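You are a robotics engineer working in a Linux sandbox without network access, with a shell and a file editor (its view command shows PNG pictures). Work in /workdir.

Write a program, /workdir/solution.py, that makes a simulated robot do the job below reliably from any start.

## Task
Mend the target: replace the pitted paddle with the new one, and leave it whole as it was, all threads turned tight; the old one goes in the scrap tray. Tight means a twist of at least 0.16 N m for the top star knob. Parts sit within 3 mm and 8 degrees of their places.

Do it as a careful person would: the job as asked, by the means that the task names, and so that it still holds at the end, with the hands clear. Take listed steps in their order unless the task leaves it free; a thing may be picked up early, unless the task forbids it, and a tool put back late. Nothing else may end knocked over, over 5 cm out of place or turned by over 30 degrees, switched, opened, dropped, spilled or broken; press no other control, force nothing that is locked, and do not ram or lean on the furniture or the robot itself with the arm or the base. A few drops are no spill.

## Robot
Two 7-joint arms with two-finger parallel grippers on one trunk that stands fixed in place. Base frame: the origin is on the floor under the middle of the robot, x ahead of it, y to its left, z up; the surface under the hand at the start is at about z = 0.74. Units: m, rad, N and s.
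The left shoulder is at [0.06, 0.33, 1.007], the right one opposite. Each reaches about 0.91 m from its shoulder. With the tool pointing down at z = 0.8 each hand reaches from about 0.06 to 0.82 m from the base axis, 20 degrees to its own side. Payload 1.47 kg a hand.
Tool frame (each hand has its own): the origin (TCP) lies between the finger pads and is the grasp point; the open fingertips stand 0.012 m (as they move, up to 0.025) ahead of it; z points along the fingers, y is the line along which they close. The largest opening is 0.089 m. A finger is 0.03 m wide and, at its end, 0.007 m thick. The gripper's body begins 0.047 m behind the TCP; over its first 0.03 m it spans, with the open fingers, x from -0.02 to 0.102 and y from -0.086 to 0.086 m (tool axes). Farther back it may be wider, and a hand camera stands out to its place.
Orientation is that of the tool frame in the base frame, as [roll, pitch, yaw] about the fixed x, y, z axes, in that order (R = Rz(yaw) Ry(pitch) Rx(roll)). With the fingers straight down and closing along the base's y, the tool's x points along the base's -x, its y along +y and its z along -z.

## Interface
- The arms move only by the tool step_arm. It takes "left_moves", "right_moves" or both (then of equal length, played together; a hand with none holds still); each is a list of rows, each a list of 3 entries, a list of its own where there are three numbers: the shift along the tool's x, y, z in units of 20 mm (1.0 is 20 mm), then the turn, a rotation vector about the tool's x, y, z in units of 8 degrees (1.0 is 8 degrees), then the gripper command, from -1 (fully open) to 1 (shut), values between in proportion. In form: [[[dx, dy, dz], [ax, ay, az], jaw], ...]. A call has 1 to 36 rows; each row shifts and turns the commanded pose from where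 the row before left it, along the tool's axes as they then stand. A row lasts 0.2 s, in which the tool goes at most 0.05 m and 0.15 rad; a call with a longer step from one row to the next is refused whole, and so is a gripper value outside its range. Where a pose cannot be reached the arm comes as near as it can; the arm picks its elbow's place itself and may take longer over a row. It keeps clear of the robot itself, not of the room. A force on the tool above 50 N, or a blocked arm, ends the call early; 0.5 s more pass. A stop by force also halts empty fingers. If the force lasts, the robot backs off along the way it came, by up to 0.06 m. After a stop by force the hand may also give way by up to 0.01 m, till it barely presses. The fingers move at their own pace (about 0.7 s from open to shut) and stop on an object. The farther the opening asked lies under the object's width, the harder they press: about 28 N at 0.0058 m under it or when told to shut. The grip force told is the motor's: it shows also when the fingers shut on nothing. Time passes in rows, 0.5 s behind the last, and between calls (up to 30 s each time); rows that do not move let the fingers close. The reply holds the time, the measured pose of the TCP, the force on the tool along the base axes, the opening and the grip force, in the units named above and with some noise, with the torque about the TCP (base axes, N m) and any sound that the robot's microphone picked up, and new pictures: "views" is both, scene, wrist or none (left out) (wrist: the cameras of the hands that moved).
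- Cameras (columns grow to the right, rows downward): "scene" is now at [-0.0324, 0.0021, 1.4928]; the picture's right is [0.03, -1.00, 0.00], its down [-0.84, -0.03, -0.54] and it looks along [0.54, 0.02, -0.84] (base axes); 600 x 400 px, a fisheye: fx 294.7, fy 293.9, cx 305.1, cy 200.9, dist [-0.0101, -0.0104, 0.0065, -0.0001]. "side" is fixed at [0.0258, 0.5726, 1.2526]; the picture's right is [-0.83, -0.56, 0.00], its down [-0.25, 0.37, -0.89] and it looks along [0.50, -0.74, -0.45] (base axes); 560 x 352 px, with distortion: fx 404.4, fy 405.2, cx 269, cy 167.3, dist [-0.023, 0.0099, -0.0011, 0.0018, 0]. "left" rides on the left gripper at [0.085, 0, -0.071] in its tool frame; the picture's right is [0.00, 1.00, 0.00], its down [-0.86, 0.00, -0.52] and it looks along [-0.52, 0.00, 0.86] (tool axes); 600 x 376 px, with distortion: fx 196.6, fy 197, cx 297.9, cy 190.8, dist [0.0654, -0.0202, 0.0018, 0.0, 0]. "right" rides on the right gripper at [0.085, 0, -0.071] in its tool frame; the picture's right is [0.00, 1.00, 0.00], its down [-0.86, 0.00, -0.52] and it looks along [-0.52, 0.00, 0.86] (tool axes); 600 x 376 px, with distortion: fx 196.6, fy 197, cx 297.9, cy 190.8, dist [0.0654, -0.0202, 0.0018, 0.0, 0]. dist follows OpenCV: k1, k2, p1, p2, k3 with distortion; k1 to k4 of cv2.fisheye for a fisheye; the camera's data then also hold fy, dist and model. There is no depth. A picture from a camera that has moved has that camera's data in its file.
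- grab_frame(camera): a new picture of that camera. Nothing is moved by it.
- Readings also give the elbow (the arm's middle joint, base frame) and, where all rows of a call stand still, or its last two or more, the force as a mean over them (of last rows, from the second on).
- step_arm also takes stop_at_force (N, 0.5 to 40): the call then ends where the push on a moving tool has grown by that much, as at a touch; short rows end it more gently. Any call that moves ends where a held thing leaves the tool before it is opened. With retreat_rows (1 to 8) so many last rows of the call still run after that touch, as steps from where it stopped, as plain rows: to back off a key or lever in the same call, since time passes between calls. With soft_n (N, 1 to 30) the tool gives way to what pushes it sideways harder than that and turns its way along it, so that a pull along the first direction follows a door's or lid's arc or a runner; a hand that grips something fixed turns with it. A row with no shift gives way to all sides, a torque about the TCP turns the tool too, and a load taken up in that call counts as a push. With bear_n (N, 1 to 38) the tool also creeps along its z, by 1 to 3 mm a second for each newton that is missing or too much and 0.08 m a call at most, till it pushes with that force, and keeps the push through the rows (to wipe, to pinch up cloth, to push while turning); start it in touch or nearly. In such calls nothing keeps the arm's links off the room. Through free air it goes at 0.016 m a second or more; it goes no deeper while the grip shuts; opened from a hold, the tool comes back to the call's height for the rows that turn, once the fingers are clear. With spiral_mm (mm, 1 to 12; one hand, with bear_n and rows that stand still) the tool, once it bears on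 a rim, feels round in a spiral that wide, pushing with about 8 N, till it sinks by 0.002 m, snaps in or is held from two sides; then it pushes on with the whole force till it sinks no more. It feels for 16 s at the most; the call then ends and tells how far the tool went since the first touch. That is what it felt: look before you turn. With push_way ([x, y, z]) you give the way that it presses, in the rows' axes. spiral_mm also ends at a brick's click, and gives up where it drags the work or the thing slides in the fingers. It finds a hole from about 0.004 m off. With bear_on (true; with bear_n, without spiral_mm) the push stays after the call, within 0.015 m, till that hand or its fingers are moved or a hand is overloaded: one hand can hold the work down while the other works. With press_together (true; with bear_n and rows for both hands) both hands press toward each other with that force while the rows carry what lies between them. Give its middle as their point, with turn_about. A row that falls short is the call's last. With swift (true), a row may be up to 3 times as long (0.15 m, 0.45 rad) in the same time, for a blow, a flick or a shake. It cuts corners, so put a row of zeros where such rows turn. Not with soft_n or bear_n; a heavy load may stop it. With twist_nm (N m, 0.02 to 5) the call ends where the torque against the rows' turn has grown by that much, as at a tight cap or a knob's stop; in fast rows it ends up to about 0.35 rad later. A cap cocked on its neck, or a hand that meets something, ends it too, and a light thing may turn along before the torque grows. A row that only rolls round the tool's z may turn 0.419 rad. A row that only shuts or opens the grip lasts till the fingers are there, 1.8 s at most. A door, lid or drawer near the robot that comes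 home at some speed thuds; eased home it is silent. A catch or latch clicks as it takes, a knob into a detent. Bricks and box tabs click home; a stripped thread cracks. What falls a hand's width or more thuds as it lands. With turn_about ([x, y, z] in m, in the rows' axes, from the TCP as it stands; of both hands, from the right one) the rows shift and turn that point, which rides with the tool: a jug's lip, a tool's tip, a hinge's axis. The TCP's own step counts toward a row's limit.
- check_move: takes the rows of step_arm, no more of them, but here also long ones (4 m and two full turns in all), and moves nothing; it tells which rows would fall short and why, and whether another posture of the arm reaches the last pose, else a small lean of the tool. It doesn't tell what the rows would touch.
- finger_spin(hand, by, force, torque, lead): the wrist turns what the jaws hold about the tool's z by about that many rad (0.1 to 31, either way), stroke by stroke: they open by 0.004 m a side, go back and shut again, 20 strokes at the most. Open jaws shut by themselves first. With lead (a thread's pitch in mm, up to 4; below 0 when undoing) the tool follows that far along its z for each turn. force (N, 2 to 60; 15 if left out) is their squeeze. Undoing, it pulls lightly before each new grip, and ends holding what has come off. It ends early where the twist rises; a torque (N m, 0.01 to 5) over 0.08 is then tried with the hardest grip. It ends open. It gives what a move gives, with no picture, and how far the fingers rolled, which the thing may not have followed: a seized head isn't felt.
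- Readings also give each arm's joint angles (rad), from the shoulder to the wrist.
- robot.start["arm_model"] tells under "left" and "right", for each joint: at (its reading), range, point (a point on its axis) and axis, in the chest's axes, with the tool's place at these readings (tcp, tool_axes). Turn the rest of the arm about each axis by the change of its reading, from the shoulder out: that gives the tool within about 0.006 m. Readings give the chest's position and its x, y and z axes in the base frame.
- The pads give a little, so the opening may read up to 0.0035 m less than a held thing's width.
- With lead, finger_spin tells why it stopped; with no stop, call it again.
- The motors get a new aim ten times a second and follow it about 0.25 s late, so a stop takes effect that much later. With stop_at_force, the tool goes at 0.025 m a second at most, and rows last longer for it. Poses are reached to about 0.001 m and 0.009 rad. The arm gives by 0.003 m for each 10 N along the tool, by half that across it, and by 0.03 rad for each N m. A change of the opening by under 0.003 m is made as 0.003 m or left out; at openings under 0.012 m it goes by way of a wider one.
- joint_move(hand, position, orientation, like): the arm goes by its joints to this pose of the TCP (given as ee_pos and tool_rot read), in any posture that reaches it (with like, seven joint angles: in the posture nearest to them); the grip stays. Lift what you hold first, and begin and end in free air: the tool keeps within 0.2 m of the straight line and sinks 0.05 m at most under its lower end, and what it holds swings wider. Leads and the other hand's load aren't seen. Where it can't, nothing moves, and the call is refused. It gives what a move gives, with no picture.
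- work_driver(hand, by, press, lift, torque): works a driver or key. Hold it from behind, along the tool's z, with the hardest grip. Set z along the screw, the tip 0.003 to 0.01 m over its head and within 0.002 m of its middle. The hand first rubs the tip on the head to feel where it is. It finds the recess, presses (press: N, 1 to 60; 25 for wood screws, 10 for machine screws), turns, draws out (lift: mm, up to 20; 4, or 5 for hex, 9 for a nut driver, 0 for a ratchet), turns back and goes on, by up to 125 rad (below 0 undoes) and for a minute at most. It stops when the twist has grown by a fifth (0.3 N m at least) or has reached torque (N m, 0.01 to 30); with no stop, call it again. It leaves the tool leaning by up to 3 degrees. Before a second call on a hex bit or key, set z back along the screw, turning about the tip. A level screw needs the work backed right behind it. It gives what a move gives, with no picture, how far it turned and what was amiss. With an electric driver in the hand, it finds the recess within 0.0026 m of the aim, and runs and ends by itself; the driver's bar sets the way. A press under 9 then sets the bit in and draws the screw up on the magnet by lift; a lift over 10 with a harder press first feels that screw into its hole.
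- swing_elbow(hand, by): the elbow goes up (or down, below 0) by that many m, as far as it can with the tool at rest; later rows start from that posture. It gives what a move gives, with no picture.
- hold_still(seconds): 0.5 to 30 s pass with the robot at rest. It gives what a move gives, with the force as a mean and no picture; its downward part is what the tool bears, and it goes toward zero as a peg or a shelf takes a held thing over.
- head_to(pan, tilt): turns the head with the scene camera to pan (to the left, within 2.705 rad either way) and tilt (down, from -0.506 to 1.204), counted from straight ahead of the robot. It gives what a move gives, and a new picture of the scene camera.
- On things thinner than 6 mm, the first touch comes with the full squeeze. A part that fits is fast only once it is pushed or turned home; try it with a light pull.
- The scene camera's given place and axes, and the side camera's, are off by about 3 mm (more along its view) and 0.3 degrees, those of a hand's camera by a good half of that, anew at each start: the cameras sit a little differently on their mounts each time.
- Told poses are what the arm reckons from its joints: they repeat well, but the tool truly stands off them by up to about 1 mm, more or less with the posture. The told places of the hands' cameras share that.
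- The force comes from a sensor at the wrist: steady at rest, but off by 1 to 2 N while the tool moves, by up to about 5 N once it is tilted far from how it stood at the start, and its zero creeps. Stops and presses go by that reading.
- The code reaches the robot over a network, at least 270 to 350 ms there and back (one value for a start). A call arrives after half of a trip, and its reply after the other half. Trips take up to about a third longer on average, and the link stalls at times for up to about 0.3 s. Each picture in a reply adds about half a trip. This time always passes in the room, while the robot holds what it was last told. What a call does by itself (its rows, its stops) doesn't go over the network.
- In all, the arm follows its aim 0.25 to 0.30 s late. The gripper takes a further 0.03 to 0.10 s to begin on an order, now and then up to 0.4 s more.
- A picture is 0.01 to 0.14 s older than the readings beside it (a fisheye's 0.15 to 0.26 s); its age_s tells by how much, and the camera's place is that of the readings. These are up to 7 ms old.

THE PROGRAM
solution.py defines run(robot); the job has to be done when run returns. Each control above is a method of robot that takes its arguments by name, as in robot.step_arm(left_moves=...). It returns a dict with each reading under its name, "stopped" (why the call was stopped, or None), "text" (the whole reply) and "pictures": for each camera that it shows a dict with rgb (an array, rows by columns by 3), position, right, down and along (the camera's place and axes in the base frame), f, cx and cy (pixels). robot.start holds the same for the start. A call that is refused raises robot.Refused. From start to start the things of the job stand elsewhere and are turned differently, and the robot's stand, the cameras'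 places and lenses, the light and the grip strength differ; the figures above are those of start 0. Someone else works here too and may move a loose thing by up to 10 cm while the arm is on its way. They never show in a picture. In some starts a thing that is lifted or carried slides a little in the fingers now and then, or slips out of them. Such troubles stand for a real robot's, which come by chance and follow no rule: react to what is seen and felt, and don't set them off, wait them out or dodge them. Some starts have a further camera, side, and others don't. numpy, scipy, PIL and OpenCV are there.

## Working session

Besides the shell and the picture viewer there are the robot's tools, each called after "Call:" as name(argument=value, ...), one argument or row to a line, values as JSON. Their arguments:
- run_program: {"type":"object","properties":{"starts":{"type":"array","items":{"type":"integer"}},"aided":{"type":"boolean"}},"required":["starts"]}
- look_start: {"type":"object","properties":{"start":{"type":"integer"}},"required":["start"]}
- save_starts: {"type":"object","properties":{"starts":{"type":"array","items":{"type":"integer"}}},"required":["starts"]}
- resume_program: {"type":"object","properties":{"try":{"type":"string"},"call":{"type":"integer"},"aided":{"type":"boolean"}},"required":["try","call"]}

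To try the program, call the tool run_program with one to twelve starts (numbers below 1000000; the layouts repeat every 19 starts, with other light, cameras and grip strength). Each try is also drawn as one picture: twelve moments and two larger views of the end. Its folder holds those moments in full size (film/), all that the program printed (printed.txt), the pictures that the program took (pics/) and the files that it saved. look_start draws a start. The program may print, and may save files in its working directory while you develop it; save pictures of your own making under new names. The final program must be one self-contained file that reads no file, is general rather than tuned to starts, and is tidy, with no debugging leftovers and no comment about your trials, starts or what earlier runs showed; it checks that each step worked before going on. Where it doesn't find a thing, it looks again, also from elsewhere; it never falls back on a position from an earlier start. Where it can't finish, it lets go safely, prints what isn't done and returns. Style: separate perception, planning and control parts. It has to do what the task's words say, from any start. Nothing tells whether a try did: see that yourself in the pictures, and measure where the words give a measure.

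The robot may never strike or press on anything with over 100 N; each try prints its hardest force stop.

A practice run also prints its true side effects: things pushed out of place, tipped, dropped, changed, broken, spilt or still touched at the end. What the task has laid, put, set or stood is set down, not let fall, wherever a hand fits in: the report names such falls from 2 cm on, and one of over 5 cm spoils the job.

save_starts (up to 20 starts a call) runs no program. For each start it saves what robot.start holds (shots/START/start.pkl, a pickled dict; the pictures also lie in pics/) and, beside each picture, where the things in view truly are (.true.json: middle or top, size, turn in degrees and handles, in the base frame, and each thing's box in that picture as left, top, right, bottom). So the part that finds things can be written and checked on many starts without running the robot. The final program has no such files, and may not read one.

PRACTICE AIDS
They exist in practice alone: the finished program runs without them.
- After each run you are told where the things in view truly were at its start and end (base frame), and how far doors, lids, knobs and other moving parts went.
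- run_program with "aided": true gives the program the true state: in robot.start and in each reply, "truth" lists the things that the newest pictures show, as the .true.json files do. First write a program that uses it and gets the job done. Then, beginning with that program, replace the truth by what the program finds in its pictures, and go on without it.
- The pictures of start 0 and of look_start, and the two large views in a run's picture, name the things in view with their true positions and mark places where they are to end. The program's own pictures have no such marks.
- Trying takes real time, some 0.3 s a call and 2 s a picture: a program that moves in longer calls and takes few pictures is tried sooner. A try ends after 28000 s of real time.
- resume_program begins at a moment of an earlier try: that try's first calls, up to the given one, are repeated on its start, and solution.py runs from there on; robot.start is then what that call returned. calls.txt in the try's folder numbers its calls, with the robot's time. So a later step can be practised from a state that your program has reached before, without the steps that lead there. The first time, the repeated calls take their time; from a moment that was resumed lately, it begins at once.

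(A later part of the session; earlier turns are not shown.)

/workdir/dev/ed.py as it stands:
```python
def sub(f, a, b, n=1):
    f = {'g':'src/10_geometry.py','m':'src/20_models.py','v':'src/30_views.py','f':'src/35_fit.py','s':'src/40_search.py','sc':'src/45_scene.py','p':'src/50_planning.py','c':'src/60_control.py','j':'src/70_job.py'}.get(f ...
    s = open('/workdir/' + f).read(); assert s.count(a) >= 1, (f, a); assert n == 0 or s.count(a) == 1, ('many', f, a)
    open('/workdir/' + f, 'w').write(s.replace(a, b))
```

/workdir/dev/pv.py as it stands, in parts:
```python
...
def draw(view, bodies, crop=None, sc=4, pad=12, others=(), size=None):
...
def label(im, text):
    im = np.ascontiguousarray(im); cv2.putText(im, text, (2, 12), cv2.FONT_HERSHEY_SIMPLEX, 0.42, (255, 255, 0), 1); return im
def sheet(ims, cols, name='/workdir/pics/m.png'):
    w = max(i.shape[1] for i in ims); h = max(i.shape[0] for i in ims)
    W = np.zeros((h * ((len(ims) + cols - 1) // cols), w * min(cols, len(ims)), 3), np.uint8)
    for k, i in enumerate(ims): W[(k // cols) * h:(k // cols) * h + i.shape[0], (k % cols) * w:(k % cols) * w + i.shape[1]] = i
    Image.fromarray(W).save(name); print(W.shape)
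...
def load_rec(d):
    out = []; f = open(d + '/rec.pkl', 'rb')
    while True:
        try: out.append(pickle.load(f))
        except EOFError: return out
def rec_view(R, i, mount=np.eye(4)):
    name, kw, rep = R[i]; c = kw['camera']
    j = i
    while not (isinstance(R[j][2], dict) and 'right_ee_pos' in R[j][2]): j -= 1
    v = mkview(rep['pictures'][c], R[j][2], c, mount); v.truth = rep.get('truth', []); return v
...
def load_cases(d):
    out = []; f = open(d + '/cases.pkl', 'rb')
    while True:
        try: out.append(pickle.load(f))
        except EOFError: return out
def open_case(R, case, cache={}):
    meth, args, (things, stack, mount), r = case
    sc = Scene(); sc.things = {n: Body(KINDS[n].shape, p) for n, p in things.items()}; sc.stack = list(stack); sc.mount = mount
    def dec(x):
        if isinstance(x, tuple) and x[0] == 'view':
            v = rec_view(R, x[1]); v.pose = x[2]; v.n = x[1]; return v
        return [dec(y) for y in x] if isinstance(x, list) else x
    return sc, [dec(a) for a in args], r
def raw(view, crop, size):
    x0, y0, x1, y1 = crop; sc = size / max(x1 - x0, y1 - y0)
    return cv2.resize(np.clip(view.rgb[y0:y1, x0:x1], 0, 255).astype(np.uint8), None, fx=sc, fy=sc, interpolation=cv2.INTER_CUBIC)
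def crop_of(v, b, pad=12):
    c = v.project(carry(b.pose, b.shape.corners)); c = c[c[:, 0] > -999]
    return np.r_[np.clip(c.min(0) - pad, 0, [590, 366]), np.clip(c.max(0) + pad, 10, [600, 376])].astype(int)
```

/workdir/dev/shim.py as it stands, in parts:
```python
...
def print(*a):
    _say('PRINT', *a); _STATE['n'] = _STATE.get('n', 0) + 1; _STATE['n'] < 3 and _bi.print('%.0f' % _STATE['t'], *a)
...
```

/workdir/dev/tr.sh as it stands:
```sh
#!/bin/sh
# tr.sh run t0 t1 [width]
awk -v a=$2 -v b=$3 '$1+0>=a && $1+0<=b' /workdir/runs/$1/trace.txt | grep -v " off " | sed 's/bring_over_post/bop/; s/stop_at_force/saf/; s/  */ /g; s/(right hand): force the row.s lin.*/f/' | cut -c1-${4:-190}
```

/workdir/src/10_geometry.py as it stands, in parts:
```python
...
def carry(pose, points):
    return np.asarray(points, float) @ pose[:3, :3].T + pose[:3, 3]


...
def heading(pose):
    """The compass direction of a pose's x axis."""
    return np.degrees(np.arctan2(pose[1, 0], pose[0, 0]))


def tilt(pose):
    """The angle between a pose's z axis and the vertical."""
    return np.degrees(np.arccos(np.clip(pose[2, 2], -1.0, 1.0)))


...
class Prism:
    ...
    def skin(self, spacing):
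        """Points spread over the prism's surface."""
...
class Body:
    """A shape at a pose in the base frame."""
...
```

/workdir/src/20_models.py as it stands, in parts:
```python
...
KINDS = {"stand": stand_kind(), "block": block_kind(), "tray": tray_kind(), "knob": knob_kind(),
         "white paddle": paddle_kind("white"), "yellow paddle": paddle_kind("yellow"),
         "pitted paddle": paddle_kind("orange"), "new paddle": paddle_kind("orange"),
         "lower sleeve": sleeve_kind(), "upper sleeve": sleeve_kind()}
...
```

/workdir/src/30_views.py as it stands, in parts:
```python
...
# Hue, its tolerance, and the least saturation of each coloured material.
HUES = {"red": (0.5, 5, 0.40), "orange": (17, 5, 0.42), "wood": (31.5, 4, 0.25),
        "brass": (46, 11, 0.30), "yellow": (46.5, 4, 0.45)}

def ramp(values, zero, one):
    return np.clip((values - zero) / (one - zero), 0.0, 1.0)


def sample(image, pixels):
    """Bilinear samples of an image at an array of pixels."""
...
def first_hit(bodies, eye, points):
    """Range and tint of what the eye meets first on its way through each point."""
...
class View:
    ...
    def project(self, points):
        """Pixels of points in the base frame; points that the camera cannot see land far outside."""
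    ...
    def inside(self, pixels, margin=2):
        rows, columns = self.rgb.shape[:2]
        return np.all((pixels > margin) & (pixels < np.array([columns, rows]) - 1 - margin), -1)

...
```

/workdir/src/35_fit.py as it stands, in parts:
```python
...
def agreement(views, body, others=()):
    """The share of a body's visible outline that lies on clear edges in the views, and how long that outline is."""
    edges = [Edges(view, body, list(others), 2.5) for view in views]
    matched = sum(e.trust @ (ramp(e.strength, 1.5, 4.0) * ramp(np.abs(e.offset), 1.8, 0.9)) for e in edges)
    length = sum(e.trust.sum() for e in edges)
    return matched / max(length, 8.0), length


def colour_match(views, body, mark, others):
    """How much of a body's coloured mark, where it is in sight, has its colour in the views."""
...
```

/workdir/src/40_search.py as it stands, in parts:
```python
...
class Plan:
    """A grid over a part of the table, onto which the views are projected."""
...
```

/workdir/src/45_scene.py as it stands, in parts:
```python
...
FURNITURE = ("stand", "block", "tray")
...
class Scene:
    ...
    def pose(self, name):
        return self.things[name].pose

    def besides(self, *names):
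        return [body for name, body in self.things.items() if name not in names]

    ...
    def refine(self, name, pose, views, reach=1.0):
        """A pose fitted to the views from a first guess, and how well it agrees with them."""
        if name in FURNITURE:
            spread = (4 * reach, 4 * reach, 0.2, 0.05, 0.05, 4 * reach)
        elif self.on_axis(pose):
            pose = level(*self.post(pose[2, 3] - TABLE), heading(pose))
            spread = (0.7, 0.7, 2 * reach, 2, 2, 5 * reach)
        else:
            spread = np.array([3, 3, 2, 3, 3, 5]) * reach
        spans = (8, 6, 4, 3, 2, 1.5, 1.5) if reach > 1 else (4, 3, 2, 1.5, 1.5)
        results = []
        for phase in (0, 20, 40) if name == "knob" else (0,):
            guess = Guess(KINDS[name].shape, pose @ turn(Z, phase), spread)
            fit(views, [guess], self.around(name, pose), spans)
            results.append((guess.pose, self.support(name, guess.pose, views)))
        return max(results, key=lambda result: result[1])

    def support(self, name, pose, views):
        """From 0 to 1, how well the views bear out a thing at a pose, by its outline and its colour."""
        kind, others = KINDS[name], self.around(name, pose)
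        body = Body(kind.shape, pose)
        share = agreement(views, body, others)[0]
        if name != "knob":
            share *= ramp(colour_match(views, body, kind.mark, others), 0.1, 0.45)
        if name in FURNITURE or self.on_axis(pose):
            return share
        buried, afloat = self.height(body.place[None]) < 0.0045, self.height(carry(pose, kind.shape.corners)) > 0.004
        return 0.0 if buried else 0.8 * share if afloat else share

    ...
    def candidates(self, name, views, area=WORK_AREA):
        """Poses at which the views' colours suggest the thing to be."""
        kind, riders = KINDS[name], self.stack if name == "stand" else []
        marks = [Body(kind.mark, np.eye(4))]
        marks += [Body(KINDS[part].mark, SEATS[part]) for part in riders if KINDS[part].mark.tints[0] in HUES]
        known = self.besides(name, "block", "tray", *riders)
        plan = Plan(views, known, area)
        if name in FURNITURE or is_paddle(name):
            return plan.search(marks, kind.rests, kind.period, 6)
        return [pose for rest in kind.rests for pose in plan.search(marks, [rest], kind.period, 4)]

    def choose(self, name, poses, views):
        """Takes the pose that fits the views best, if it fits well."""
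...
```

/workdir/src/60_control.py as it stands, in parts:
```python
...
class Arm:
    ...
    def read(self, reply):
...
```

```bash
cd /workdir && for s in 1 14; do echo "--- $s"; dev/tr.sh 026_start$s 0 3000 200 | grep "PRINT\|SHOVED\|out of reach\|REFUSED\|CRASH\|END\|thud\|true_up"; done; dev/tr.sh 026_start1 342 450 190 | grep -v "paddle . 0.[0-7]" | grep -v view_from | head -70
```

```text
--- 1
 263.2 SHOVED
 282.4 PRINT Trying to put the pitted paddle in the scrap tray: the tray is not where it was
 335.1 SHOVED
 341.5 PRINT Trying to put on the new paddle: the stand is not where it was
 396.1 PRINT Trying to put on the new paddle: test
 520.5 PRINT Trying to put on the new paddle: the new paddle is not to be found
 620.5 PRINT Trying to put on the new paddle: the new paddle is not to be found
 717.0 PRINT Trying to put on the new paddle: the new paddle is not to be found
 808.9 PRINT Trying to put on the new paddle: the new paddle is not to be found
 903.7 PRINT Trying to put on the new paddle: the new paddle is not to be found
1002.0 PRINT Trying to put on the new paddle: the new paddle is not to be found
1006.4 PRINT Not done: put on the new paddle; put back the sleeve; put back the yellow paddle; screw the knob on tight; check the target
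1006.4 END cpu 103
--- 14
 271.6 SHOVED
 290.1 PRINT Trying to put the pitted paddle in the scrap tray: the tray is not where it was
 339.8 SHOVED
 376.4 PRINT Trying to put on the new paddle: the stand is not where it was
 437.6 PRINT Trying to put on the new paddle: test
 563.8 #239 true_up.go_above.travel r 2 [ 0.4654 -0.1554 0.9859] F [-0.9, 0.1, 0.0] Tz 0.0 w 0.0703 
 569.7 #240 put_on.true_up.feel r 25 {'saf': 3} [ 0.4655 -0.1557 0.8623] F [-0.7, 0.2, 0.0] Tz 0.01 w 0.0703 
 571.2 #241 put_on.true_up.grip r 1 [ 0.4655 -0.1558 0.8625] F [-0.8, 0.2, 0.1] Tz 0.01 w 0.0132 
 572.6 #242 put_on.true_up.grip r 1 [ 0.4655 -0.1558 0.8624] F [-0.7, 0.2, -0.1] Tz 0.01 w 0.004 
 573.9 #243 put_on.true_up.grip r 1 [ 0.4655 -0.1558 0.8625] F [-0.7, 0.2, -0.1] Tz 0.01 w 0.0201 
 576.1 #244 true_up.go_above.travel r 6 [ 0.4433 -0.2209 0.9856] F [-0.8, 0.3, -0.2] Tz 0.0 w 0.0201 
 651.8 PRINT Trying to put back the yellow paddle: the yellow paddle is not where it was
 673.6 #292 true_up.go_above.travel r 35 [ 0.4155 -0.2823 0.9847] F [-1.2, 0.6, 0.4] Tz 0.0 w 0.0703 
 677.7 #293 put_on.true_up.feel r 16 {'saf': 3} [ 0.4156 -0.2818 0.9094] F [-1.0, 0.4, 0.4] Tz 0.01 w 0.0703 
 679.2 #294 put_on.true_up.grip r 1 [ 0.4155 -0.2819 0.9093] F [-0.9, 0.4, 0.5] Tz 0.01 w 0.0125 
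 680.5 #295 put_on.true_up.grip r 1 [ 0.4155 -0.2819 0.9093] F [-1.1, 0.4, 0.2] Tz 0.01 w 0.0053 
 681.7 #296 put_on.true_up.grip r 1 [ 0.4155 -0.2819 0.9093] F [-1.1, 0.5, 0.4] Tz 0.01 w 0.0201 
 683.6 #297 true_up.go_above.travel r 5 [ 0.4436 -0.2193 0.985 ] F [-1.0, 0.7, 0.4] Tz 0.01 w 0.0201 
 683.6 PRINT Trying to put back the yellow paddle: the yellow paddle is not in line yet
 685.5 #299 true_up.go_above.travel r 2 [ 0.4203 -0.2839 0.9851] F [-1.4, 0.3, 0.2] Tz 0.0 w 0.0703 
 689.5 #300 put_on.true_up.feel r 16 {'saf': 3} [ 0.4206 -0.2844 0.9096] F [-1.1, 0.6, 0.4] Tz 0.0 w 0.0703 
 691.2 #301 put_on.true_up.grip r 1 [ 0.4208 -0.2843 0.9098] F [-1.1, 0.5, 0.3] Tz 0.0 w 0.0125 
 692.5 #302 put_on.true_up.grip r 1 [ 0.4208 -0.2843 0.9098] F [-1.0, 0.6, 0.3] Tz 0.0 w 0.0053 
 693.7 #303 put_on.true_up.grip r 1 [ 0.4208 -0.2843 0.9099] F [-1.0, 0.4, 0.4] Tz 0.0 w 0.0201 
 695.6 #304 true_up.go_above.travel r 5 [ 0.4432 -0.2197 0.9847] F [-0.8, 0.4, 0.4] Tz 0.0 w 0.0201 
 695.6 PRINT Trying to put back the yellow paddle: the yellow paddle is not where it was
 889.5 #366 true_up.go_above.travel r 10 [ 0.4206 -0.2839 0.9848] F [-1.3, 0.9, 0.8] Tz 0.01 w 0.07 
 893.6 #367 inspect.true_up.feel r 16 {'saf': 3} [ 0.4209 -0.2839 0.9097] F [-1.3, 0.7, 0.7] Tz 0.01 w 0.07 
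 895.1 #368 inspect.true_up.grip r 1 [ 0.421 -0.284 0.91 ] F [-1.3, 0.8, 0.7] Tz 0.01 w 0.0132 
 896.4 #369 inspect.true_up.grip r 1 [ 0.421 -0.284 0.9099] F [-1.1, 0.8, 0.8] Tz 0.01 w 0.0043 
 897.7 #370 inspect.true_up.grip r 1 [ 0.421 -0.284 0.91 ] F [-1.2, 0.9, 0.8] Tz 0.01 w 0.0195 
 899.7 #371 true_up.go_above.travel r 5 [ 0.4422 -0.2195 0.9847] F [-1.4, 0.4, 0.6] Tz 0.01 w 0.0195 
 908.0 END cpu 38
 350.9 refine stand 2 0.97 at [ 0.361 -0.053 0.74 ] err [ 0.3 0.6 -0. ] yaw -32.9/-33 tilt 0.0/0
 350.9 refine stand 2 0.97 at [ 0.361 -0.053 0.74 ] err [ 0.3 0.6 -0. ] yaw 147.1/-33 tilt 0.0/0
 350.9 refine stand 2 0.25 at [ 0.362 -0.055 0.74 ] err [ 0.8 -0.7 0. ] yaw -102.2/-33 tilt 0.0/0
 350.9 refine stand 2 0.21 at [ 0.362 -0.055 0.74 ] err [ 1.4 -0.6 -0. ] yaw -0.6/-33 tilt 0.0/0
 350.9 refine stand 2 0.00 at [ 0.346 -0.219 0.74 ] err [ -15.3 -164.7 -0. ] yaw -176.8/-33 tilt 0.0/0
 350.9 refine stand 2 0.00 at [ 0.346 -0.217 0.74 ] err [ -15.5 -163.3 0. ] yaw 152.5/-33 tilt 0.0/0
 350.9 grasp new paddle back 0.280 cost 0.6 open 0.044 [ 0. -0.0222 0. ] yaw -208 room 0.0047
 359.2 #152 close_on.go_above.travel r 28 [ 0.2452 -0.1938 0.9859] F [0.0, -0.1, 0.2] Tz 0.01 w 0.0435 
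 359.2 refine stand 1 0.96 at [ 0.362 -0.055 0.74 ] err [ 0.9 -0.5 -0.1] yaw -33.1/-33 tilt 0.0/0
 359.2 refine new paddle 1 0.96 at [ 0.248 -0.194 0.751] err [-0.3 -0.4 0.2] yaw -28.5/-28 tilt 84.8/93
 359.2 grasp new paddle back 0.280 cost 0.0 open 0.044 [ 0. -0.0222 0. ] yaw -208 room 0.0047
 363.4 #154 close_on.hover.move r 6 [ 0.2348 -0.195 0.8329] F [0.0, 0.0, 0.4] Tz 0.02 w 0.0435 
 363.4 refine block 2 0.94 at [ 0.383 -0.226 0.739] err [ 0.4 -0.9 -0.7] yaw -94.9/-94 tilt 0.0/0
 363.4 refine new paddle 2 0.96 at [ 0.249 -0.194 0.751] err [ 0. -0. 0.6] yaw -28.5/-28 tilt 85.2/93
 363.4 grasp new paddle clutter 0.0186 back 0.280 cost 0.0 open 0.044 [ 0. -0.0222 0. ] yaw -208 room 0.0048
 366.6 #156 close_on.hover.move r 1 [ 0.2394 -0.1936 0.8137] F [-0.2, -0.2, 0.3] Tz 0.0 w 0.0435 
 369.0 #157 close_on.reach_for.feel r 8 {'saf': 4} [ 0.2447 -0.1939 0.774 ] F [0.1, 0.0, 0.2] Tz 0.01 w 0.0435 
 370.5 #158 close_on.reach_for.grip r 1 [ 0.2447 -0.1938 0.7741] F [-0.2, 0.3, 0.4] Tz 0.0 w 0.0264 
 372.4 #159 rise.<genexpr>.feel r 5 {'saf': 5} [ 0.2445 -0.194 0.7938] F [0.0, 0.0, -0.5] Tz 0.0 w 0.0264 
 374.7 #160 lift.go_above.travel r 7 [ 0.2451 -0.1934 0.9861] F [-0.3, -0.1, -0.6] Tz 0.0 w 0.0264 
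 379.5 #161 bop.pass_to_left.travel r 16 [ 0.4506 -0.0288 1.0423] F [0.0, 0.0, -0.6] Tz 0.0 w 0.0264 
 379.5 grip_on new paddle change [-0.5 0.9 2.2 -0. 0.8 1.1] share 0.99 at [ 0.451 -0.028 1.018] err [1. 0.9 0.2] yaw 88.9/89 tilt 89.9/89
 381.3 #163 bop.pass_to_left.move r 1 [ 0.4496 -0.0286 1.0452] F [-0.4, 0.2, -0.7] Tz 0.01 w 0.0264 
 385.1 #164 bop.pass_to_left.move l 11 [0.4502 0.1249 1.0203] F [2.0, -0.9, 0.6] Tz -0.3 w 0.0296 
 388.8 #165 bop.pass_to_left.feel l 14 {'saf': 4} [0.4508 0.0555 1.0203] F [2.0, -0.5, 0.6] Tz -0.31 w 0.0296 
 390.3 #166 bop.pass_to_left.grip l 1 [0.4505 0.0555 1.0204] F [1.6, -0.6, 0.7] Tz -0.31 w 0.0032 
 391.6 #167 pass_to_left.let_go.grip r 1 [ 0.4496 -0.0286 1.0448] F [0.0, 0.2, 0.4] Tz 0.01 w 0.0435 
 392.8 #168 bop.pass_to_left.move r 2 [ 0.45 -0.0281 1.1097] F [0.1, 0.0, 0.2] Tz 0.01 w 0.0435 
 396.1 #169 bop.pass_to_left.move l 11 [0.4509 0.055 1.0198] F [2.0, -0.6, 0.8] Tz -0.3 w 0.0029 
 396.1 PRINT Trying to put on the new paddle: test
 397.1 #170 recover.empty_left.move r 1 [ 0.4497 -0.0279 1.1005] F [-0.2, 0.0, 0.3] Tz 0.01 w 0.0435 
 400.2 #171 recover.empty_left.travel r 10 [ 0.3211 -0.3598 1.1006] F [0.1, 0.3, 0.4] Tz 0.01 w 0.0435 
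 403.7 #172 recover.empty_left.move l 12 [0.2593 0.0526 1.0202] F [0.2, 0.3, -0.1] Tz 0.01 w 0.0029 
 411.8 #173 recover.empty_left.feel l 36 {'saf': 3} [0.2596 0.0527 0.8424] F [0.1, 0.4, 0.1] Tz 0.0 w 0.0029 
 413.4 #174 recover.empty_left.feel l 7 {'saf': 3} [0.2599 0.0522 0.8342] F [0.0, 1.0, 0.9] Tz -0.01 w 0.0029 STOP 4 (left hand): force the row's line
 414.6 #175 recover.empty_left.grip l 1 [0.2599 0.0521 0.8343] F [0.3, 0.4, 0.2] Tz -0.01 w 0.03 
 418.1 #176 recover.empty_left.move l 13 [0.2598 0.0524 1.02 ] F [0.3, 0.1, -0.1] Tz 0.0 w 0.03 
 419.2 #177 recover.send_left_home.grip l 1 [0.2597 0.053 1.0199] F [0.3, 0.3, 0.1] Tz 0.0 w 0.03 
 420.5 #178 recover.send_left_home.move l 2 [0.2593 0.0531 1.1 ] F [0.3, 0.2, -0.1] Tz 0.0 w 0.03 
 423.6 #179 recover.send_left_home.reposture l 0 [0.3795 0.4807 1.1205] F [0.3, 0.1, 0.0] Tz 0.01 w 0.03 
```

```bash
cd /workdir && dev/tr.sh 026_start1 423 521 150 | grep -v "paddle . 0.[0-3]" | head -50; dev/tr.sh 026_start14 573 578 170;  dev/tr.sh 026_start14 645 720 170 | grep -v "paddle . 0.[0-2]" | grep refine;  dev/tr.sh 026_start14 880 910 170
```

```text
 423.6 #179 recover.send_left_home.reposture l 0 [0.3795 0.4807 1.1205] F [0.3, 0.1, 0.0] Tz 0.01 w 0.03 
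 426.4 #180 look_near.view_from.travel r 9 [0.3008 0.0061 0.9853] F [-0.2, 0.0, 0.4] Tz -0.01 w 0.0435 
 428.5 #182 look_near.view_from.travel r 3 [0.2195 0.1074 0.9869] F [-0.7, -0.1, 0.1] Tz 0.01 w 0.0435 
 434.1 #184 survey.view_from.travel r 11 [ 0.3211 -0.3588 1.1004] F [0.2, 0.2, 0.4] Tz 0.0 w 0.0435 
 437.4 #186 survey.view_from.travel r 9 [0.3303 0.0015 1.1006] F [-0.4, 0.0, 0.4] Tz 0.0 w 0.0435 
 444.0 #188 survey.view_from.travel r 22 [ 0.5408 -0.0587 1.0998] F [0.0, 0.0, 0.1] Tz 0.0 w 0.0435 
 447.2 #190 survey.view_from.travel r 9 [ 0.5506 -0.4188 1.1002] F [-0.2, 0.8, 0.4] Tz 0.0 w 0.0435 
 455.5 #192 look_near.view_from.travel r 26 [ 0.3544 -0.0514 0.9854] F [0.2, 0.0, 0.1] Tz 0.01 w 0.0435 
 457.7 #194 look_near.view_from.travel r 4 [0.2789 0.0663 0.9864] F [0.2, -0.1, 0.3] Tz -0.01 w 0.0435 
 457.7 refine new paddle 2 0.40 at [ 0.356 -0.012 0.76 ] err [ 15.1 -12.3 2. ] yaw 143.7/-29 tilt 6.6/90
 462.0 #196 look_near.view_from.travel r 4 [ 0.3458 -0.0556 0.9854] F [-0.1, 0.1, 0.2] Tz 0.0 w 0.0435 
 465.0 #198 look_near.view_from.travel r 4 [0.2697 0.0605 0.9864] F [0.0, -0.1, 0.1] Tz 0.01 w 0.0435 
 468.5 #200 look_near.view_from.travel r 4 [ 0.3344 -0.0593 0.986 ] F [0.0, 0.3, 0.4] Tz 0.01 w 0.0435 
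 470.9 #202 look_near.view_from.travel r 4 [0.2537 0.056 0.9867] F [-0.4, 0.4, 0.2] Tz 0.0 w 0.0435 
 477.0 #204 look_near.view_from.travel r 14 [0.2197 0.0401 0.987 ] F [0.2, 0.2, 0.4] Tz 0.0 w 0.0435 
 479.8 #206 look_near.view_from.travel r 3 [0.3215 0.0728 0.9861] F [0.1, -0.1, 0.1] Tz 0.0 w 0.0435 
 485.4 #208 survey.view_from.travel r 11 [ 0.3809 -0.3591 1.0996] F [-0.1, 0.0, 0.4] Tz 0.01 w 0.0435 
 489.4 #210 survey.view_from.travel r 9 [0.3906 0.0002 1.1007] F [-0.1, 0.1, 0.2] Tz -0.01 w 0.0435 
 495.9 #212 survey.view_from.travel r 22 [ 0.5996 -0.0588 1.1005] F [0.4, -0.3, 0.6] Tz 0.01 w 0.0435 
 499.3 #214 survey.view_from.travel r 9 [ 0.6106 -0.4186 1.0996] F [0.1, -0.3, -0.1] Tz 0.02 w 0.0435 
 505.6 #216 look_near.view_from.travel r 14 [0.2206 0.019 0.9868] F [-0.3, 0.2, 0.3] Tz 0.01 w 0.0435 
 508.4 #218 look_near.view_from.travel r 3 [0.333 0.0459 0.9864] F [-0.1, -0.2, 0.1] Tz 0.0 w 0.0435 
 511.6 #220 look_near.view_from.travel r 2 [0.2594 0.0217 0.9865] F [0.0, -0.4, 0.2] Tz 0.01 w 0.0435 
 513.8 #222 look_near.view_from.travel r 4 [0.399 0.0294 0.9859] F [-0.5, 0.3, 0.4] Tz 0.01 w 0.0435 
 518.3 #224 look_near.view_from.travel r 5 [0.2202 0.0451 0.9863] F [-0.1, 0.0, 0.3] Tz 0.01 w 0.0435 
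 520.5 #226 look_near.view_from.travel r 4 [0.356 0.0678 0.9863] F [-0.1, 0.0, 0.1] Tz 0.01 w 0.0435 
 520.5 PRINT Trying to put on the new paddle: the new paddle is not to be found
 573.9 #243 put_on.true_up.grip r 1 [ 0.4655 -0.1558 0.8625] F [-0.7, 0.2, -0.1] Tz 0.01 w 0.0201 
 576.1 #244 true_up.go_above.travel r 6 [ 0.4433 -0.2209 0.9856] F [-0.8, 0.3, -0.2] Tz 0.0 w 0.0201 
 576.1 refine new paddle 1 0.98 at [ 0.443 -0.219 0.838] err [-1.6 1.1 1.7] yaw 72.1/72 tilt 1.2/2
 576.1 ===== put on the new paddle True
 576.1 grasp upper sleeve back 0.230 cost 0.0 open 0.036 [0. 0. 0.0223] yaw -104 room 0.0089
 647.0 refine stand 1 0.98 at [ 0.443 -0.22 0.74 ] err [-2.1 0.3 0. ] yaw -109.1/-109 tilt 0.0/0
 664.1 refine yellow paddle 2 0.96 at [ 0.443 -0.22 0.884] err [-1.7 -0. -1.2] yaw -133.9/-134 tilt 2.0/3
 683.6 refine yellow paddle 1 0.76 at [ 0.443 -0.22 0.885] err [-1.3 -0.1 1.3] yaw -115.7/-116 tilt 0.1/3
 695.6 refine yellow paddle 1 0.54 at [ 0.443 -0.219 0.885] err [-1.6 0.9 1.1] yaw -110.8/-111 tilt 0.3/3
 695.6 refine yellow paddle 1 0.54 at [ 0.443 -0.219 0.885] err [-1.6 0.9 1.1] yaw -110.8/-111 tilt 0.3/3
 881.2 #362 circle_stand.view_from.travel r 13 [ 0.4428 -0.2197 0.9848] F [-1.1, 0.8, 0.5] Tz 0.01 w 0.0521 
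 885.2 #364 circle_stand.view_from.travel r 13 [ 0.4432 -0.2203 0.9847] F [-1.2, 0.7, 0.6] Tz 0.01 w 0.0521 
 885.2 calibrate True [-1.7432 -0.4865 -2.4593 -0.0024 0.1718 0.1145] 
 889.5 #366 true_up.go_above.travel r 10 [ 0.4206 -0.2839 0.9848] F [-1.3, 0.9, 0.8] Tz 0.01 w 0.07 
 893.6 #367 inspect.true_up.feel r 16 {'saf': 3} [ 0.4209 -0.2839 0.9097] F [-1.3, 0.7, 0.7] Tz 0.01 w 0.07 
 895.1 #368 inspect.true_up.grip r 1 [ 0.421 -0.284 0.91 ] F [-1.3, 0.8, 0.7] Tz 0.01 w 0.0132 
 896.4 #369 inspect.true_up.grip r 1 [ 0.421 -0.284 0.9099] F [-1.1, 0.8, 0.8] Tz 0.01 w 0.0043 
 897.7 #370 inspect.true_up.grip r 1 [ 0.421 -0.284 0.91 ] F [-1.2, 0.9, 0.8] Tz 0.01 w 0.0195 
 899.7 #371 true_up.go_above.travel r 5 [ 0.4422 -0.2195 0.9847] F [-1.4, 0.4, 0.6] Tz 0.01 w 0.0195 
 899.7 refine yellow paddle 1 0.59 at [ 0.443 -0.22 0.885] err [-1.2 0.5 1.1] yaw -110.6/-111 tilt 0.2/3
 899.7 ===== check the target True
 908.0 #373 withdraw.travel r 34 [ 0.3207 -0.3607 1.0999] F [-1.1, 0.9, 0.7] Tz 0.01 w 0.0195 
 908.0 ===== let go and draw back True
 908.0 END cpu 38
```

```bash
cd /workdir && cat > /tmp/a.py <<'EOF'
exec(open('/workdir/dev/pv.py').read())
R=load_rec('runs/026_start1'); ims=[]
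for i in (193,195,217,219):
    rep=R[i][2]; v=rec_view(R,i); c=v.project(np.array([0.308,0.024,0.753])).astype(int)
    ims.append(label(raw(v,(max(c[0]-80,0),max(c[1]-80,0),c[0]+80,c[1]+80),380),str(i)))
d='runs/026_start14'; R=load_rec(d); C=load_cases(d)
for n in (298,305,372,245):
    c=[c for c in C if c[0]=='refine' and c[1][2][-1][1]==n][0]
    sc,(name,pose,views,*_),r=open_case(R,c); b=Body(KINDS[name].shape,r[0])
    ims.append(label(draw(views[0],[b],others=sc.besides(name),size=380),'%d %.2f %.2f'%(n,agreement(views,b,sc.besides(name))[0],colour_match(views,b,KINDS[name].mark,sc.besides(name)))))
sheet(ims,4)
EOF
python3 /tmp/a.py
```

```text
(760, 1520, 3)
```

View /workdir/pics/m.png

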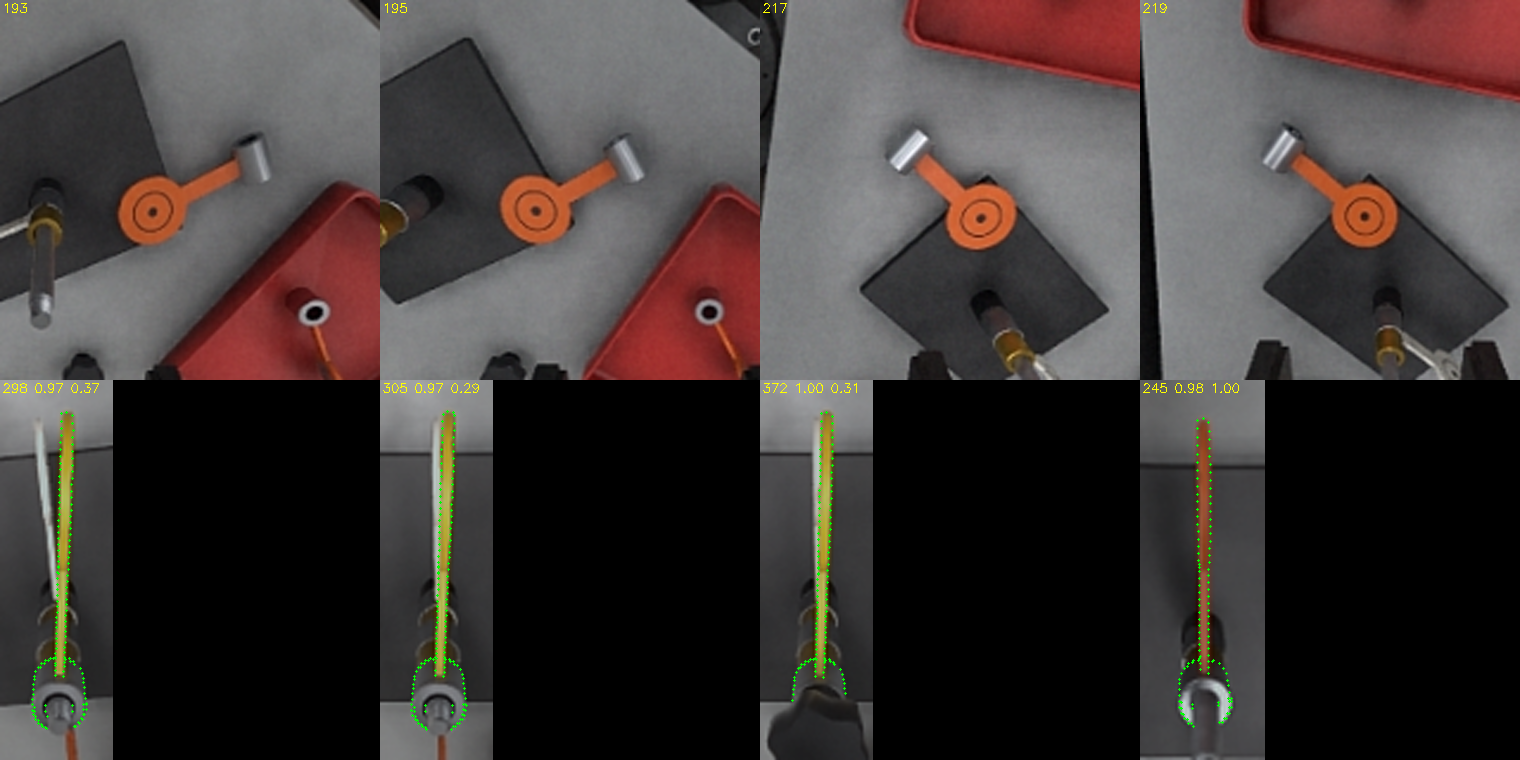

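```bash
cd /workdir && cat > /tmp/a.py <<'EOF'
exec(open('/workdir/dev/pv.py').read())
from multiprocessing import Pool
def one(d):
    R=load_rec(d); out=[]
    for c in load_cases(d):
        if c[0]!='refine' or c[1][0] in FURNITURE+('knob',) or len(c[1][2])>2 or len(c[1])>3 and c[1][3]>1: continue
        sc,(name,pose,views,*_),r=open_case(R,c); b=Body(KINDS[name].shape,r[0]); o=sc.besides(name)
        a=agreement(views,b,o)[0]
        if a<0.8: continue
        mark=KINDS[name].mark
        pts=carry(b.pose,np.vstack([p.middle + 0.7 * (p.skin(mark.radius / 6) - p.middle) for p in mark.prisms])); v=views[0]
        own,seen=first_hit([b],v.eye,pts); front,_=first_hit(o+v.hands,v.eye,pts); px=v.project(pts); k=v.inside(px)&(seen==mark.tints[0])&(own<front)
        rgb=sample(v.smooth[...,:3],px[k]); R_,G,B=rgb.T
        hue=np.degrees(np.arctan2(3**.5*(G-B),2*R_-G-B)); sat=np.ptp(rgb,axis=1)/(rgb.max(1)+8)
        out.append((name,colour_match(views,b,mark,o),d[5:],views[0].n,np.percentile(hue,[20,50,80]).round(0),np.percentile(sat,[20,50,80]).round(2)))
    return out
with Pool(2) as p: O=sum(p.map(one,glob.glob('runs/019_*')+glob.glob('runs/02[46]_*')),[])
for n in ('yellow paddle','new paddle','pitted paddle','upper sleeve'):
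    L=sorted([o for o in O if o[0]==n],key=lambda o:o[1]); print(n,len(L),np.percentile([o[1] for o in L],[5,25,50]))
    for o in L[:7]: print('   %.2f'%o[1],*o[2:])
EOF
OMP_NUM_THREADS=1 python3 /tmp/a.py
```

```text
yellow paddle 126 [0.605 0.953 0.995]
   0.16 026_start14 286 [52. 55. 58.] [0.5  0.55 0.61]
   0.29 026_start14 305 [51. 55. 57.] [0.42 0.5  0.57]
   0.31 026_start14 372 [50. 53. 55.] [0.45 0.51 0.55]
   0.37 026_start14 298 [50. 53. 57.] [0.51 0.57 0.62]
   0.53 024_start2 176 [50. 52. 55.] [0.48 0.56 0.62]
   0.54 024_start32 193 [49. 51. 54.] [0.49 0.55 0.61]
   0.56 024_start32 71 [50. 51. 53.] [0.51 0.56 0.61]
new paddle 104 [0.905 0.982 0.995]
   0.80 024_start55 121 [11. 13. 14.] [0.38 0.46 0.5 ]
   0.85 019_start55 131 [11. 13. 14.] [0.37 0.45 0.48]
   0.87 019_start52 164 [11. 15. 16.] [0.6  0.66 0.68]
   0.88 024_start23 137 [12. 14. 14.] [0.4  0.51 0.54]
   0.90 024_start2 121 [14. 15. 16.] [0.41 0.45 0.49]
   0.90 024_start55 121 [11. 13. 14.] [0.38 0.48 0.5 ]
   0.91 019_start53 132 [14. 15. 15.] [0.45 0.59 0.63]
pitted paddle 59 [0.955 0.994 0.999]
   0.94 019_start52 127 [12. 16. 17.] [0.66 0.71 0.76]
   0.95 019_start38 128 [13. 15. 16.] [0.66 0.69 0.73]
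   0.95 024_start2 117 [13. 15. 16.] [0.66 0.68 0.71]
   0.96 019_start53 128 [14. 16. 18.] [0.66 0.72 0.77]
   0.96 024_start27 125 [13. 14. 15.] [0.64 0.67 0.69]
   0.96 019_start43 127 [14. 16. 18.] [0.67 0.7  0.74]
   0.97 019_start44 127 [14. 16. 16.] [0.68 0.7  0.74]
upper sleeve 122 [0.715 0.99  0.998]
   0.05 024_start32 144 [53. 58. 61.] [0.09 0.14 0.16]
   0.41 024_start22 148 [56. 60. 63.] [0.22 0.25 0.31]
   0.43 024_start2 140 [48. 50. 51.] [0.21 0.22 0.26]
   0.59 026_start14 247 [57. 59. 61.] [0.31 0.35 0.39]
   0.68 024_start2 140 [47. 50. 51.] [0.2  0.23 0.27]
   0.70 019_start48 152 [53. 55. 57.] [0.24 0.28 0.32]
   0.71 019_start43 152 [50. 52. 54.] [0.21 0.3  0.34]
```

```bash
cd /workdir && cat > /tmp/a.py <<'EOF'
exec(open('/workdir/dev/pv.py').read())
ims=[]
for d,n in (('024_start32',144),('024_start22',148),('024_start2',140),('026_start14',247)):
    d='runs/'+d; R=load_rec(d); C=load_cases(d)
    c=[c for c in C if c[0]=='refine' and c[1][0]=='upper sleeve' and c[1][2][0][1]==n][0]
    sc,(name,pose,views,*_),r=open_case(R,c); b=Body(KINDS[name].shape,r[0]); v=views[0]
    print([t['centre'] for t in v.truth if t['name']=='brass sleeve'],b.place,r[1])
    ims.append(label(raw(v,crop_of(v,b,25),370),str(n)))
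sheet(ims,4)
EOF
python3 /tmp/a.py; dev/tr.sh 024_start32 325 345 160 | grep -v " 0.[0-6]. at"
```

```text
[[0.467, -0.065, 0.813], [0.565, -0.144, 0.751]] [ 0.565 -0.142  0.751] 0.0
[[0.478, -0.062, 0.813], [0.338, -0.011, 0.751]] [ 0.339 -0.013  0.751] 0.8776090352840483
[[0.454, -0.076, 0.813], [0.348, 0.013, 0.751]] [0.348 0.012 0.751] 0.9543112350275915
[[0.445, -0.22, 0.813], [0.348, -0.298, 0.751]] [ 0.347 -0.299  0.751] 0.9896887121110824
(370, 1432, 3)
 325.7 #139 leave.let_go.grip r 1 [ 0.4666 -0.0654 0.8687] F [-0.2, -0.2, 0.5] Tz 0.0 w 0.0385 
 327.1 #140 put_on.leave.move r 3 [ 0.466 -0.0671 0.9185] F [-0.1, -0.3, 0.1] Tz 0.01 w 0.0385 
 328.8 #141 leave.go_above.travel r 4 [ 0.4659 -0.0676 0.9852] F [-0.4, -0.3, 0.4] Tz 0.01 w 0.0385 
 328.8 refine new paddle 1 0.97 at [ 0.468 -0.062 0.838] err [1.2 2.5 1.8] yaw 49.4/50 tilt 1.8/3
 328.8 ===== put on the new paddle True
 328.8 grasp upper sleeve cost 0.1 open 0.036 [0. 0. 0.0223] yaw -104 room 0.0085
 331.1 #143 close_on.go_above.travel r 4 [ 0.5655 -0.1417 0.9851] F [-0.1, 0.3, 0.7] Tz 0.01 w 0.0352 
 331.1 refine stand 1 0.98 at [ 0.468 -0.063 0.74 ] err [ 1.2 2.3 -0.1] yaw -131.2/-131 tilt 0.0/0
 331.1 PRINT Trying to put back the sleeve: the upper sleeve is not where it was
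 335.4 #145 look_near.view_from.travel r 13 [ 0.5659 -0.2125 0.9842] F [-0.1, -0.2, 0.0] Tz 0.01 w 0.0352 
 337.6 #147 look_near.view_from.travel r 4 [ 0.5653 -0.0725 0.9852] F [-0.4, -1.1, 0.2] Tz 0.01 w 0.0352 
 337.6 refine upper sleeve 2 0.91 at [ 0.566 -0.142 0.751] err [1.1 1.6 0.1] yaw 11.9/-123 tilt 2.3/0
 337.6 refine upper sleeve 2 0.93 at [ 0.566 -0.142 0.751] err [1. 1.7 0.4] yaw 161.6/-123 tilt 2.3/0
 337.6 refine upper sleeve 2 0.92 at [ 0.566 -0.142 0.751] err [1. 1.6 0.2] yaw 1.8/-123 tilt 2.2/0
 337.6 grasp upper sleeve cost 0.0 open 0.036 [0. 0. 0.0223] yaw -3 room 0.0091
 341.1 #149 close_on.go_above.travel r 2 [ 0.5661 -0.1426 0.985 ] F [-0.3, -0.2, 0.6] Tz 0.02 w 0.0352 
 341.1 refine stand 1 0.96 at [ 0.468 -0.063 0.74 ] err [ 1.1 2.4 -0. ] yaw -131.0/-131 tilt 0.0/0
 341.1 refine upper sleeve 1 0.98 at [ 0.566 -0.142 0.751] err [1.2 1.8 0.2] yaw 161.2/-123 tilt 4.3/0
 341.1 grasp upper sleeve cost 0.0 open 0.036 [0. 0. 0.0223] yaw -4 room 0.0090
 343.9 #151 close_on.hover.move r 6 [ 0.5663 -0.1415 0.8341] F [0.1, -0.4, 0.6] Tz 0.01 w 0.0352 
 343.9 refine upper sleeve 2 0.92 at [ 0.566 -0.142 0.748] err [ 1.3 1.5 -2.5] yaw 162.9/-123 tilt 0.4/0
 343.9 refine upper sleeve 2 0.92 at [ 0.567 -0.143 0.748] err [ 1.6 1.5 -3.1] yaw 3.7/-123 tilt 0.6/0
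 343.9 refine upper sleeve 2 0.72 at [ 0.566 -0.142 0.748] err [ 0.8 2.2 -2.9] yaw -15.2/-123 tilt 98.0/0
 343.9 refine upper sleeve 2 0.93 at [ 0.566 -0.143 0.748] err [ 1.4 1.5 -2.8] yaw 162.8/-123 tilt 0.3/0
 343.9 grasp upper sleeve clutter 0.1000 cost 0.0 open 0.036 [0. 0. 0.0223] yaw -2 room 0.0059
```

View /workdir/pics/m.png

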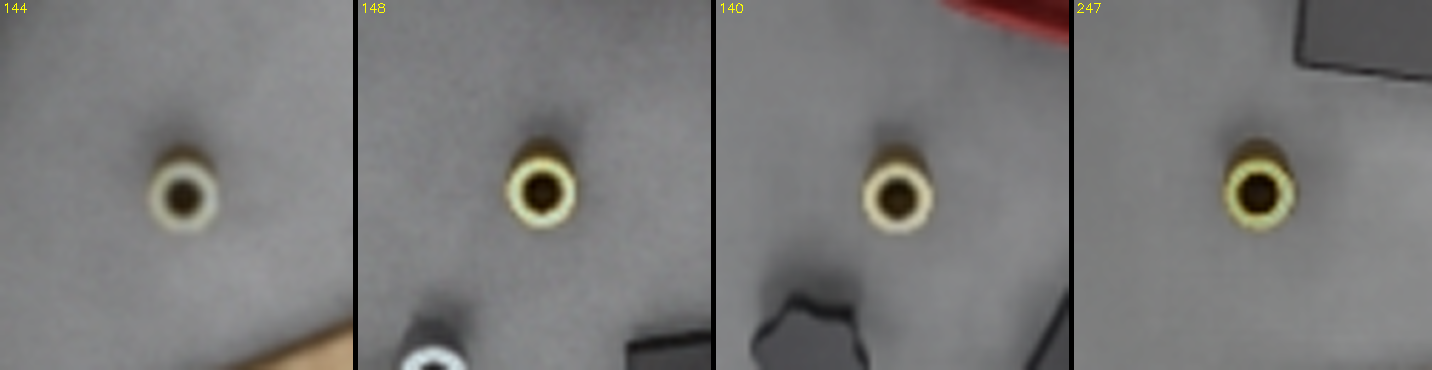

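```bash
cd /workdir && cat > /tmp/e.py <<'EOF'
exec(open('dev/ed.py').read())
sub('v','"orange": (17, 5, 0.42)','"orange": (16, 5, 0.42)')
sub('v','"yellow": (46.5, 4, 0.45)','"yellow": (49.5, 7, 0.45)')
sub('sc','''self.support(name, guess.pose, views)))''','''self.support(name, guess.pose, views, expected=reach <= 1)))''')
sub('sc','''    def support(self, name, pose, views):
        """From 0 to 1, how well the views bear out a thing at a pose, by its outline and its colour."""
''','''    def support(self, name, pose, views, expected):
        """From 0 to 1, how well the views bear out a thing at a pose, by its outline and its colour.

        Glare can hide the colour, so a good outline is enough where the thing is expected."""
''')
sub('sc','''            share *= ramp(colour_match(views, body, kind.mark, others), 0.1, 0.45)''','''            share *= max(ramp(colour_match(views, body, kind.mark, others), 0.1, 0.45), 0.68 * expected)''')
sub('sc','''        known = self.besides(name, "block", "tray", *riders)
        plan = Plan(views, known, area)
''','''        bases = [base for base in FURNITURE if KINDS[base].mark.tints[0] != kind.mark.tints[0]]
        plan = Plan(views, self.besides(name, *bases, *riders), area)
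''')
EOF
python3 /tmp/e.py; cat > /tmp/a.py <<'EOF'
exec(open('/workdir/dev/pv.py').read())
d='runs/026_start1'; R=load_rec(d); C=load_cases(d)
for n in (195,219,183):
    c=[c for c in C if c[0]=='refine' and c[1][2][-1][1]==n]
    if not c: continue
    sc,(name,pose,views,*_),r=open_case(R,c[0])
    area=[(x-0.2,x+0.2) for x in (0.3,0.02)]
    print(n,sc.choose(name,sc.candidates(name,views,area),views),sc.pose(name)[:3,3],heading(sc.pose(name)),tilt(sc.pose(name)),sc.support(name,sc.pose(name),views,False))
EOF
python3 /tmp/a.py; OMP_NUM_THREADS=1 timeout 500 python3 dev/srch.py '024' 'yellow paddle,new paddle'
```

```text
195 True [0.273 0.044 0.752] -29.057697893284807 88.78890873170438 0.9428800274314575
219 True [0.274 0.044 0.751] -29.828468850106443 89.61692875831068 0.9592262300404228
183 True [0.273 0.043 0.757] -28.097726219172834 89.55389365355465 0.9529749352508496
Counter({('yellow paddle', 'ok'): 38, ('new paddle', 'ok'): 34, ('yellow paddle', 'wrong'): 4, ('new paddle', 'none'): 2, ('yellow paddle', 'none'): 1}) Counter({('yellow paddle', '[0]'): 36, ('new paddle', '[0]'): 34, ('yellow paddle', '[1]'): 3, ('yellow paddle', '[]'): 3, ('new paddle', '[]'): 1, ('yellow paddle', '[3]'): 1, ('new paddle', '[1]'): 1})
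024_start15 60 70 new paddle [0] none [ 0.486 -0.021  0.755]
024_start15 94 104 new paddle [] none [ 0.486 -0.021  0.755]
024_start2 157 159 yellow paddle [] wrong [ 0.336 -0.225  0.752]
024_start22 86 93 yellow paddle [] wrong [ 0.272 -0.184  0.755]
024_start27 94 101 yellow paddle [0] wrong [ 0.612 -0.097  0.759]
024_start32 142 144 yellow paddle [3] none [ 0.398 -0.19   0.753]
024_start38 86 93 yellow paddle [] wrong [ 0.316 -0.202  0.754]
```

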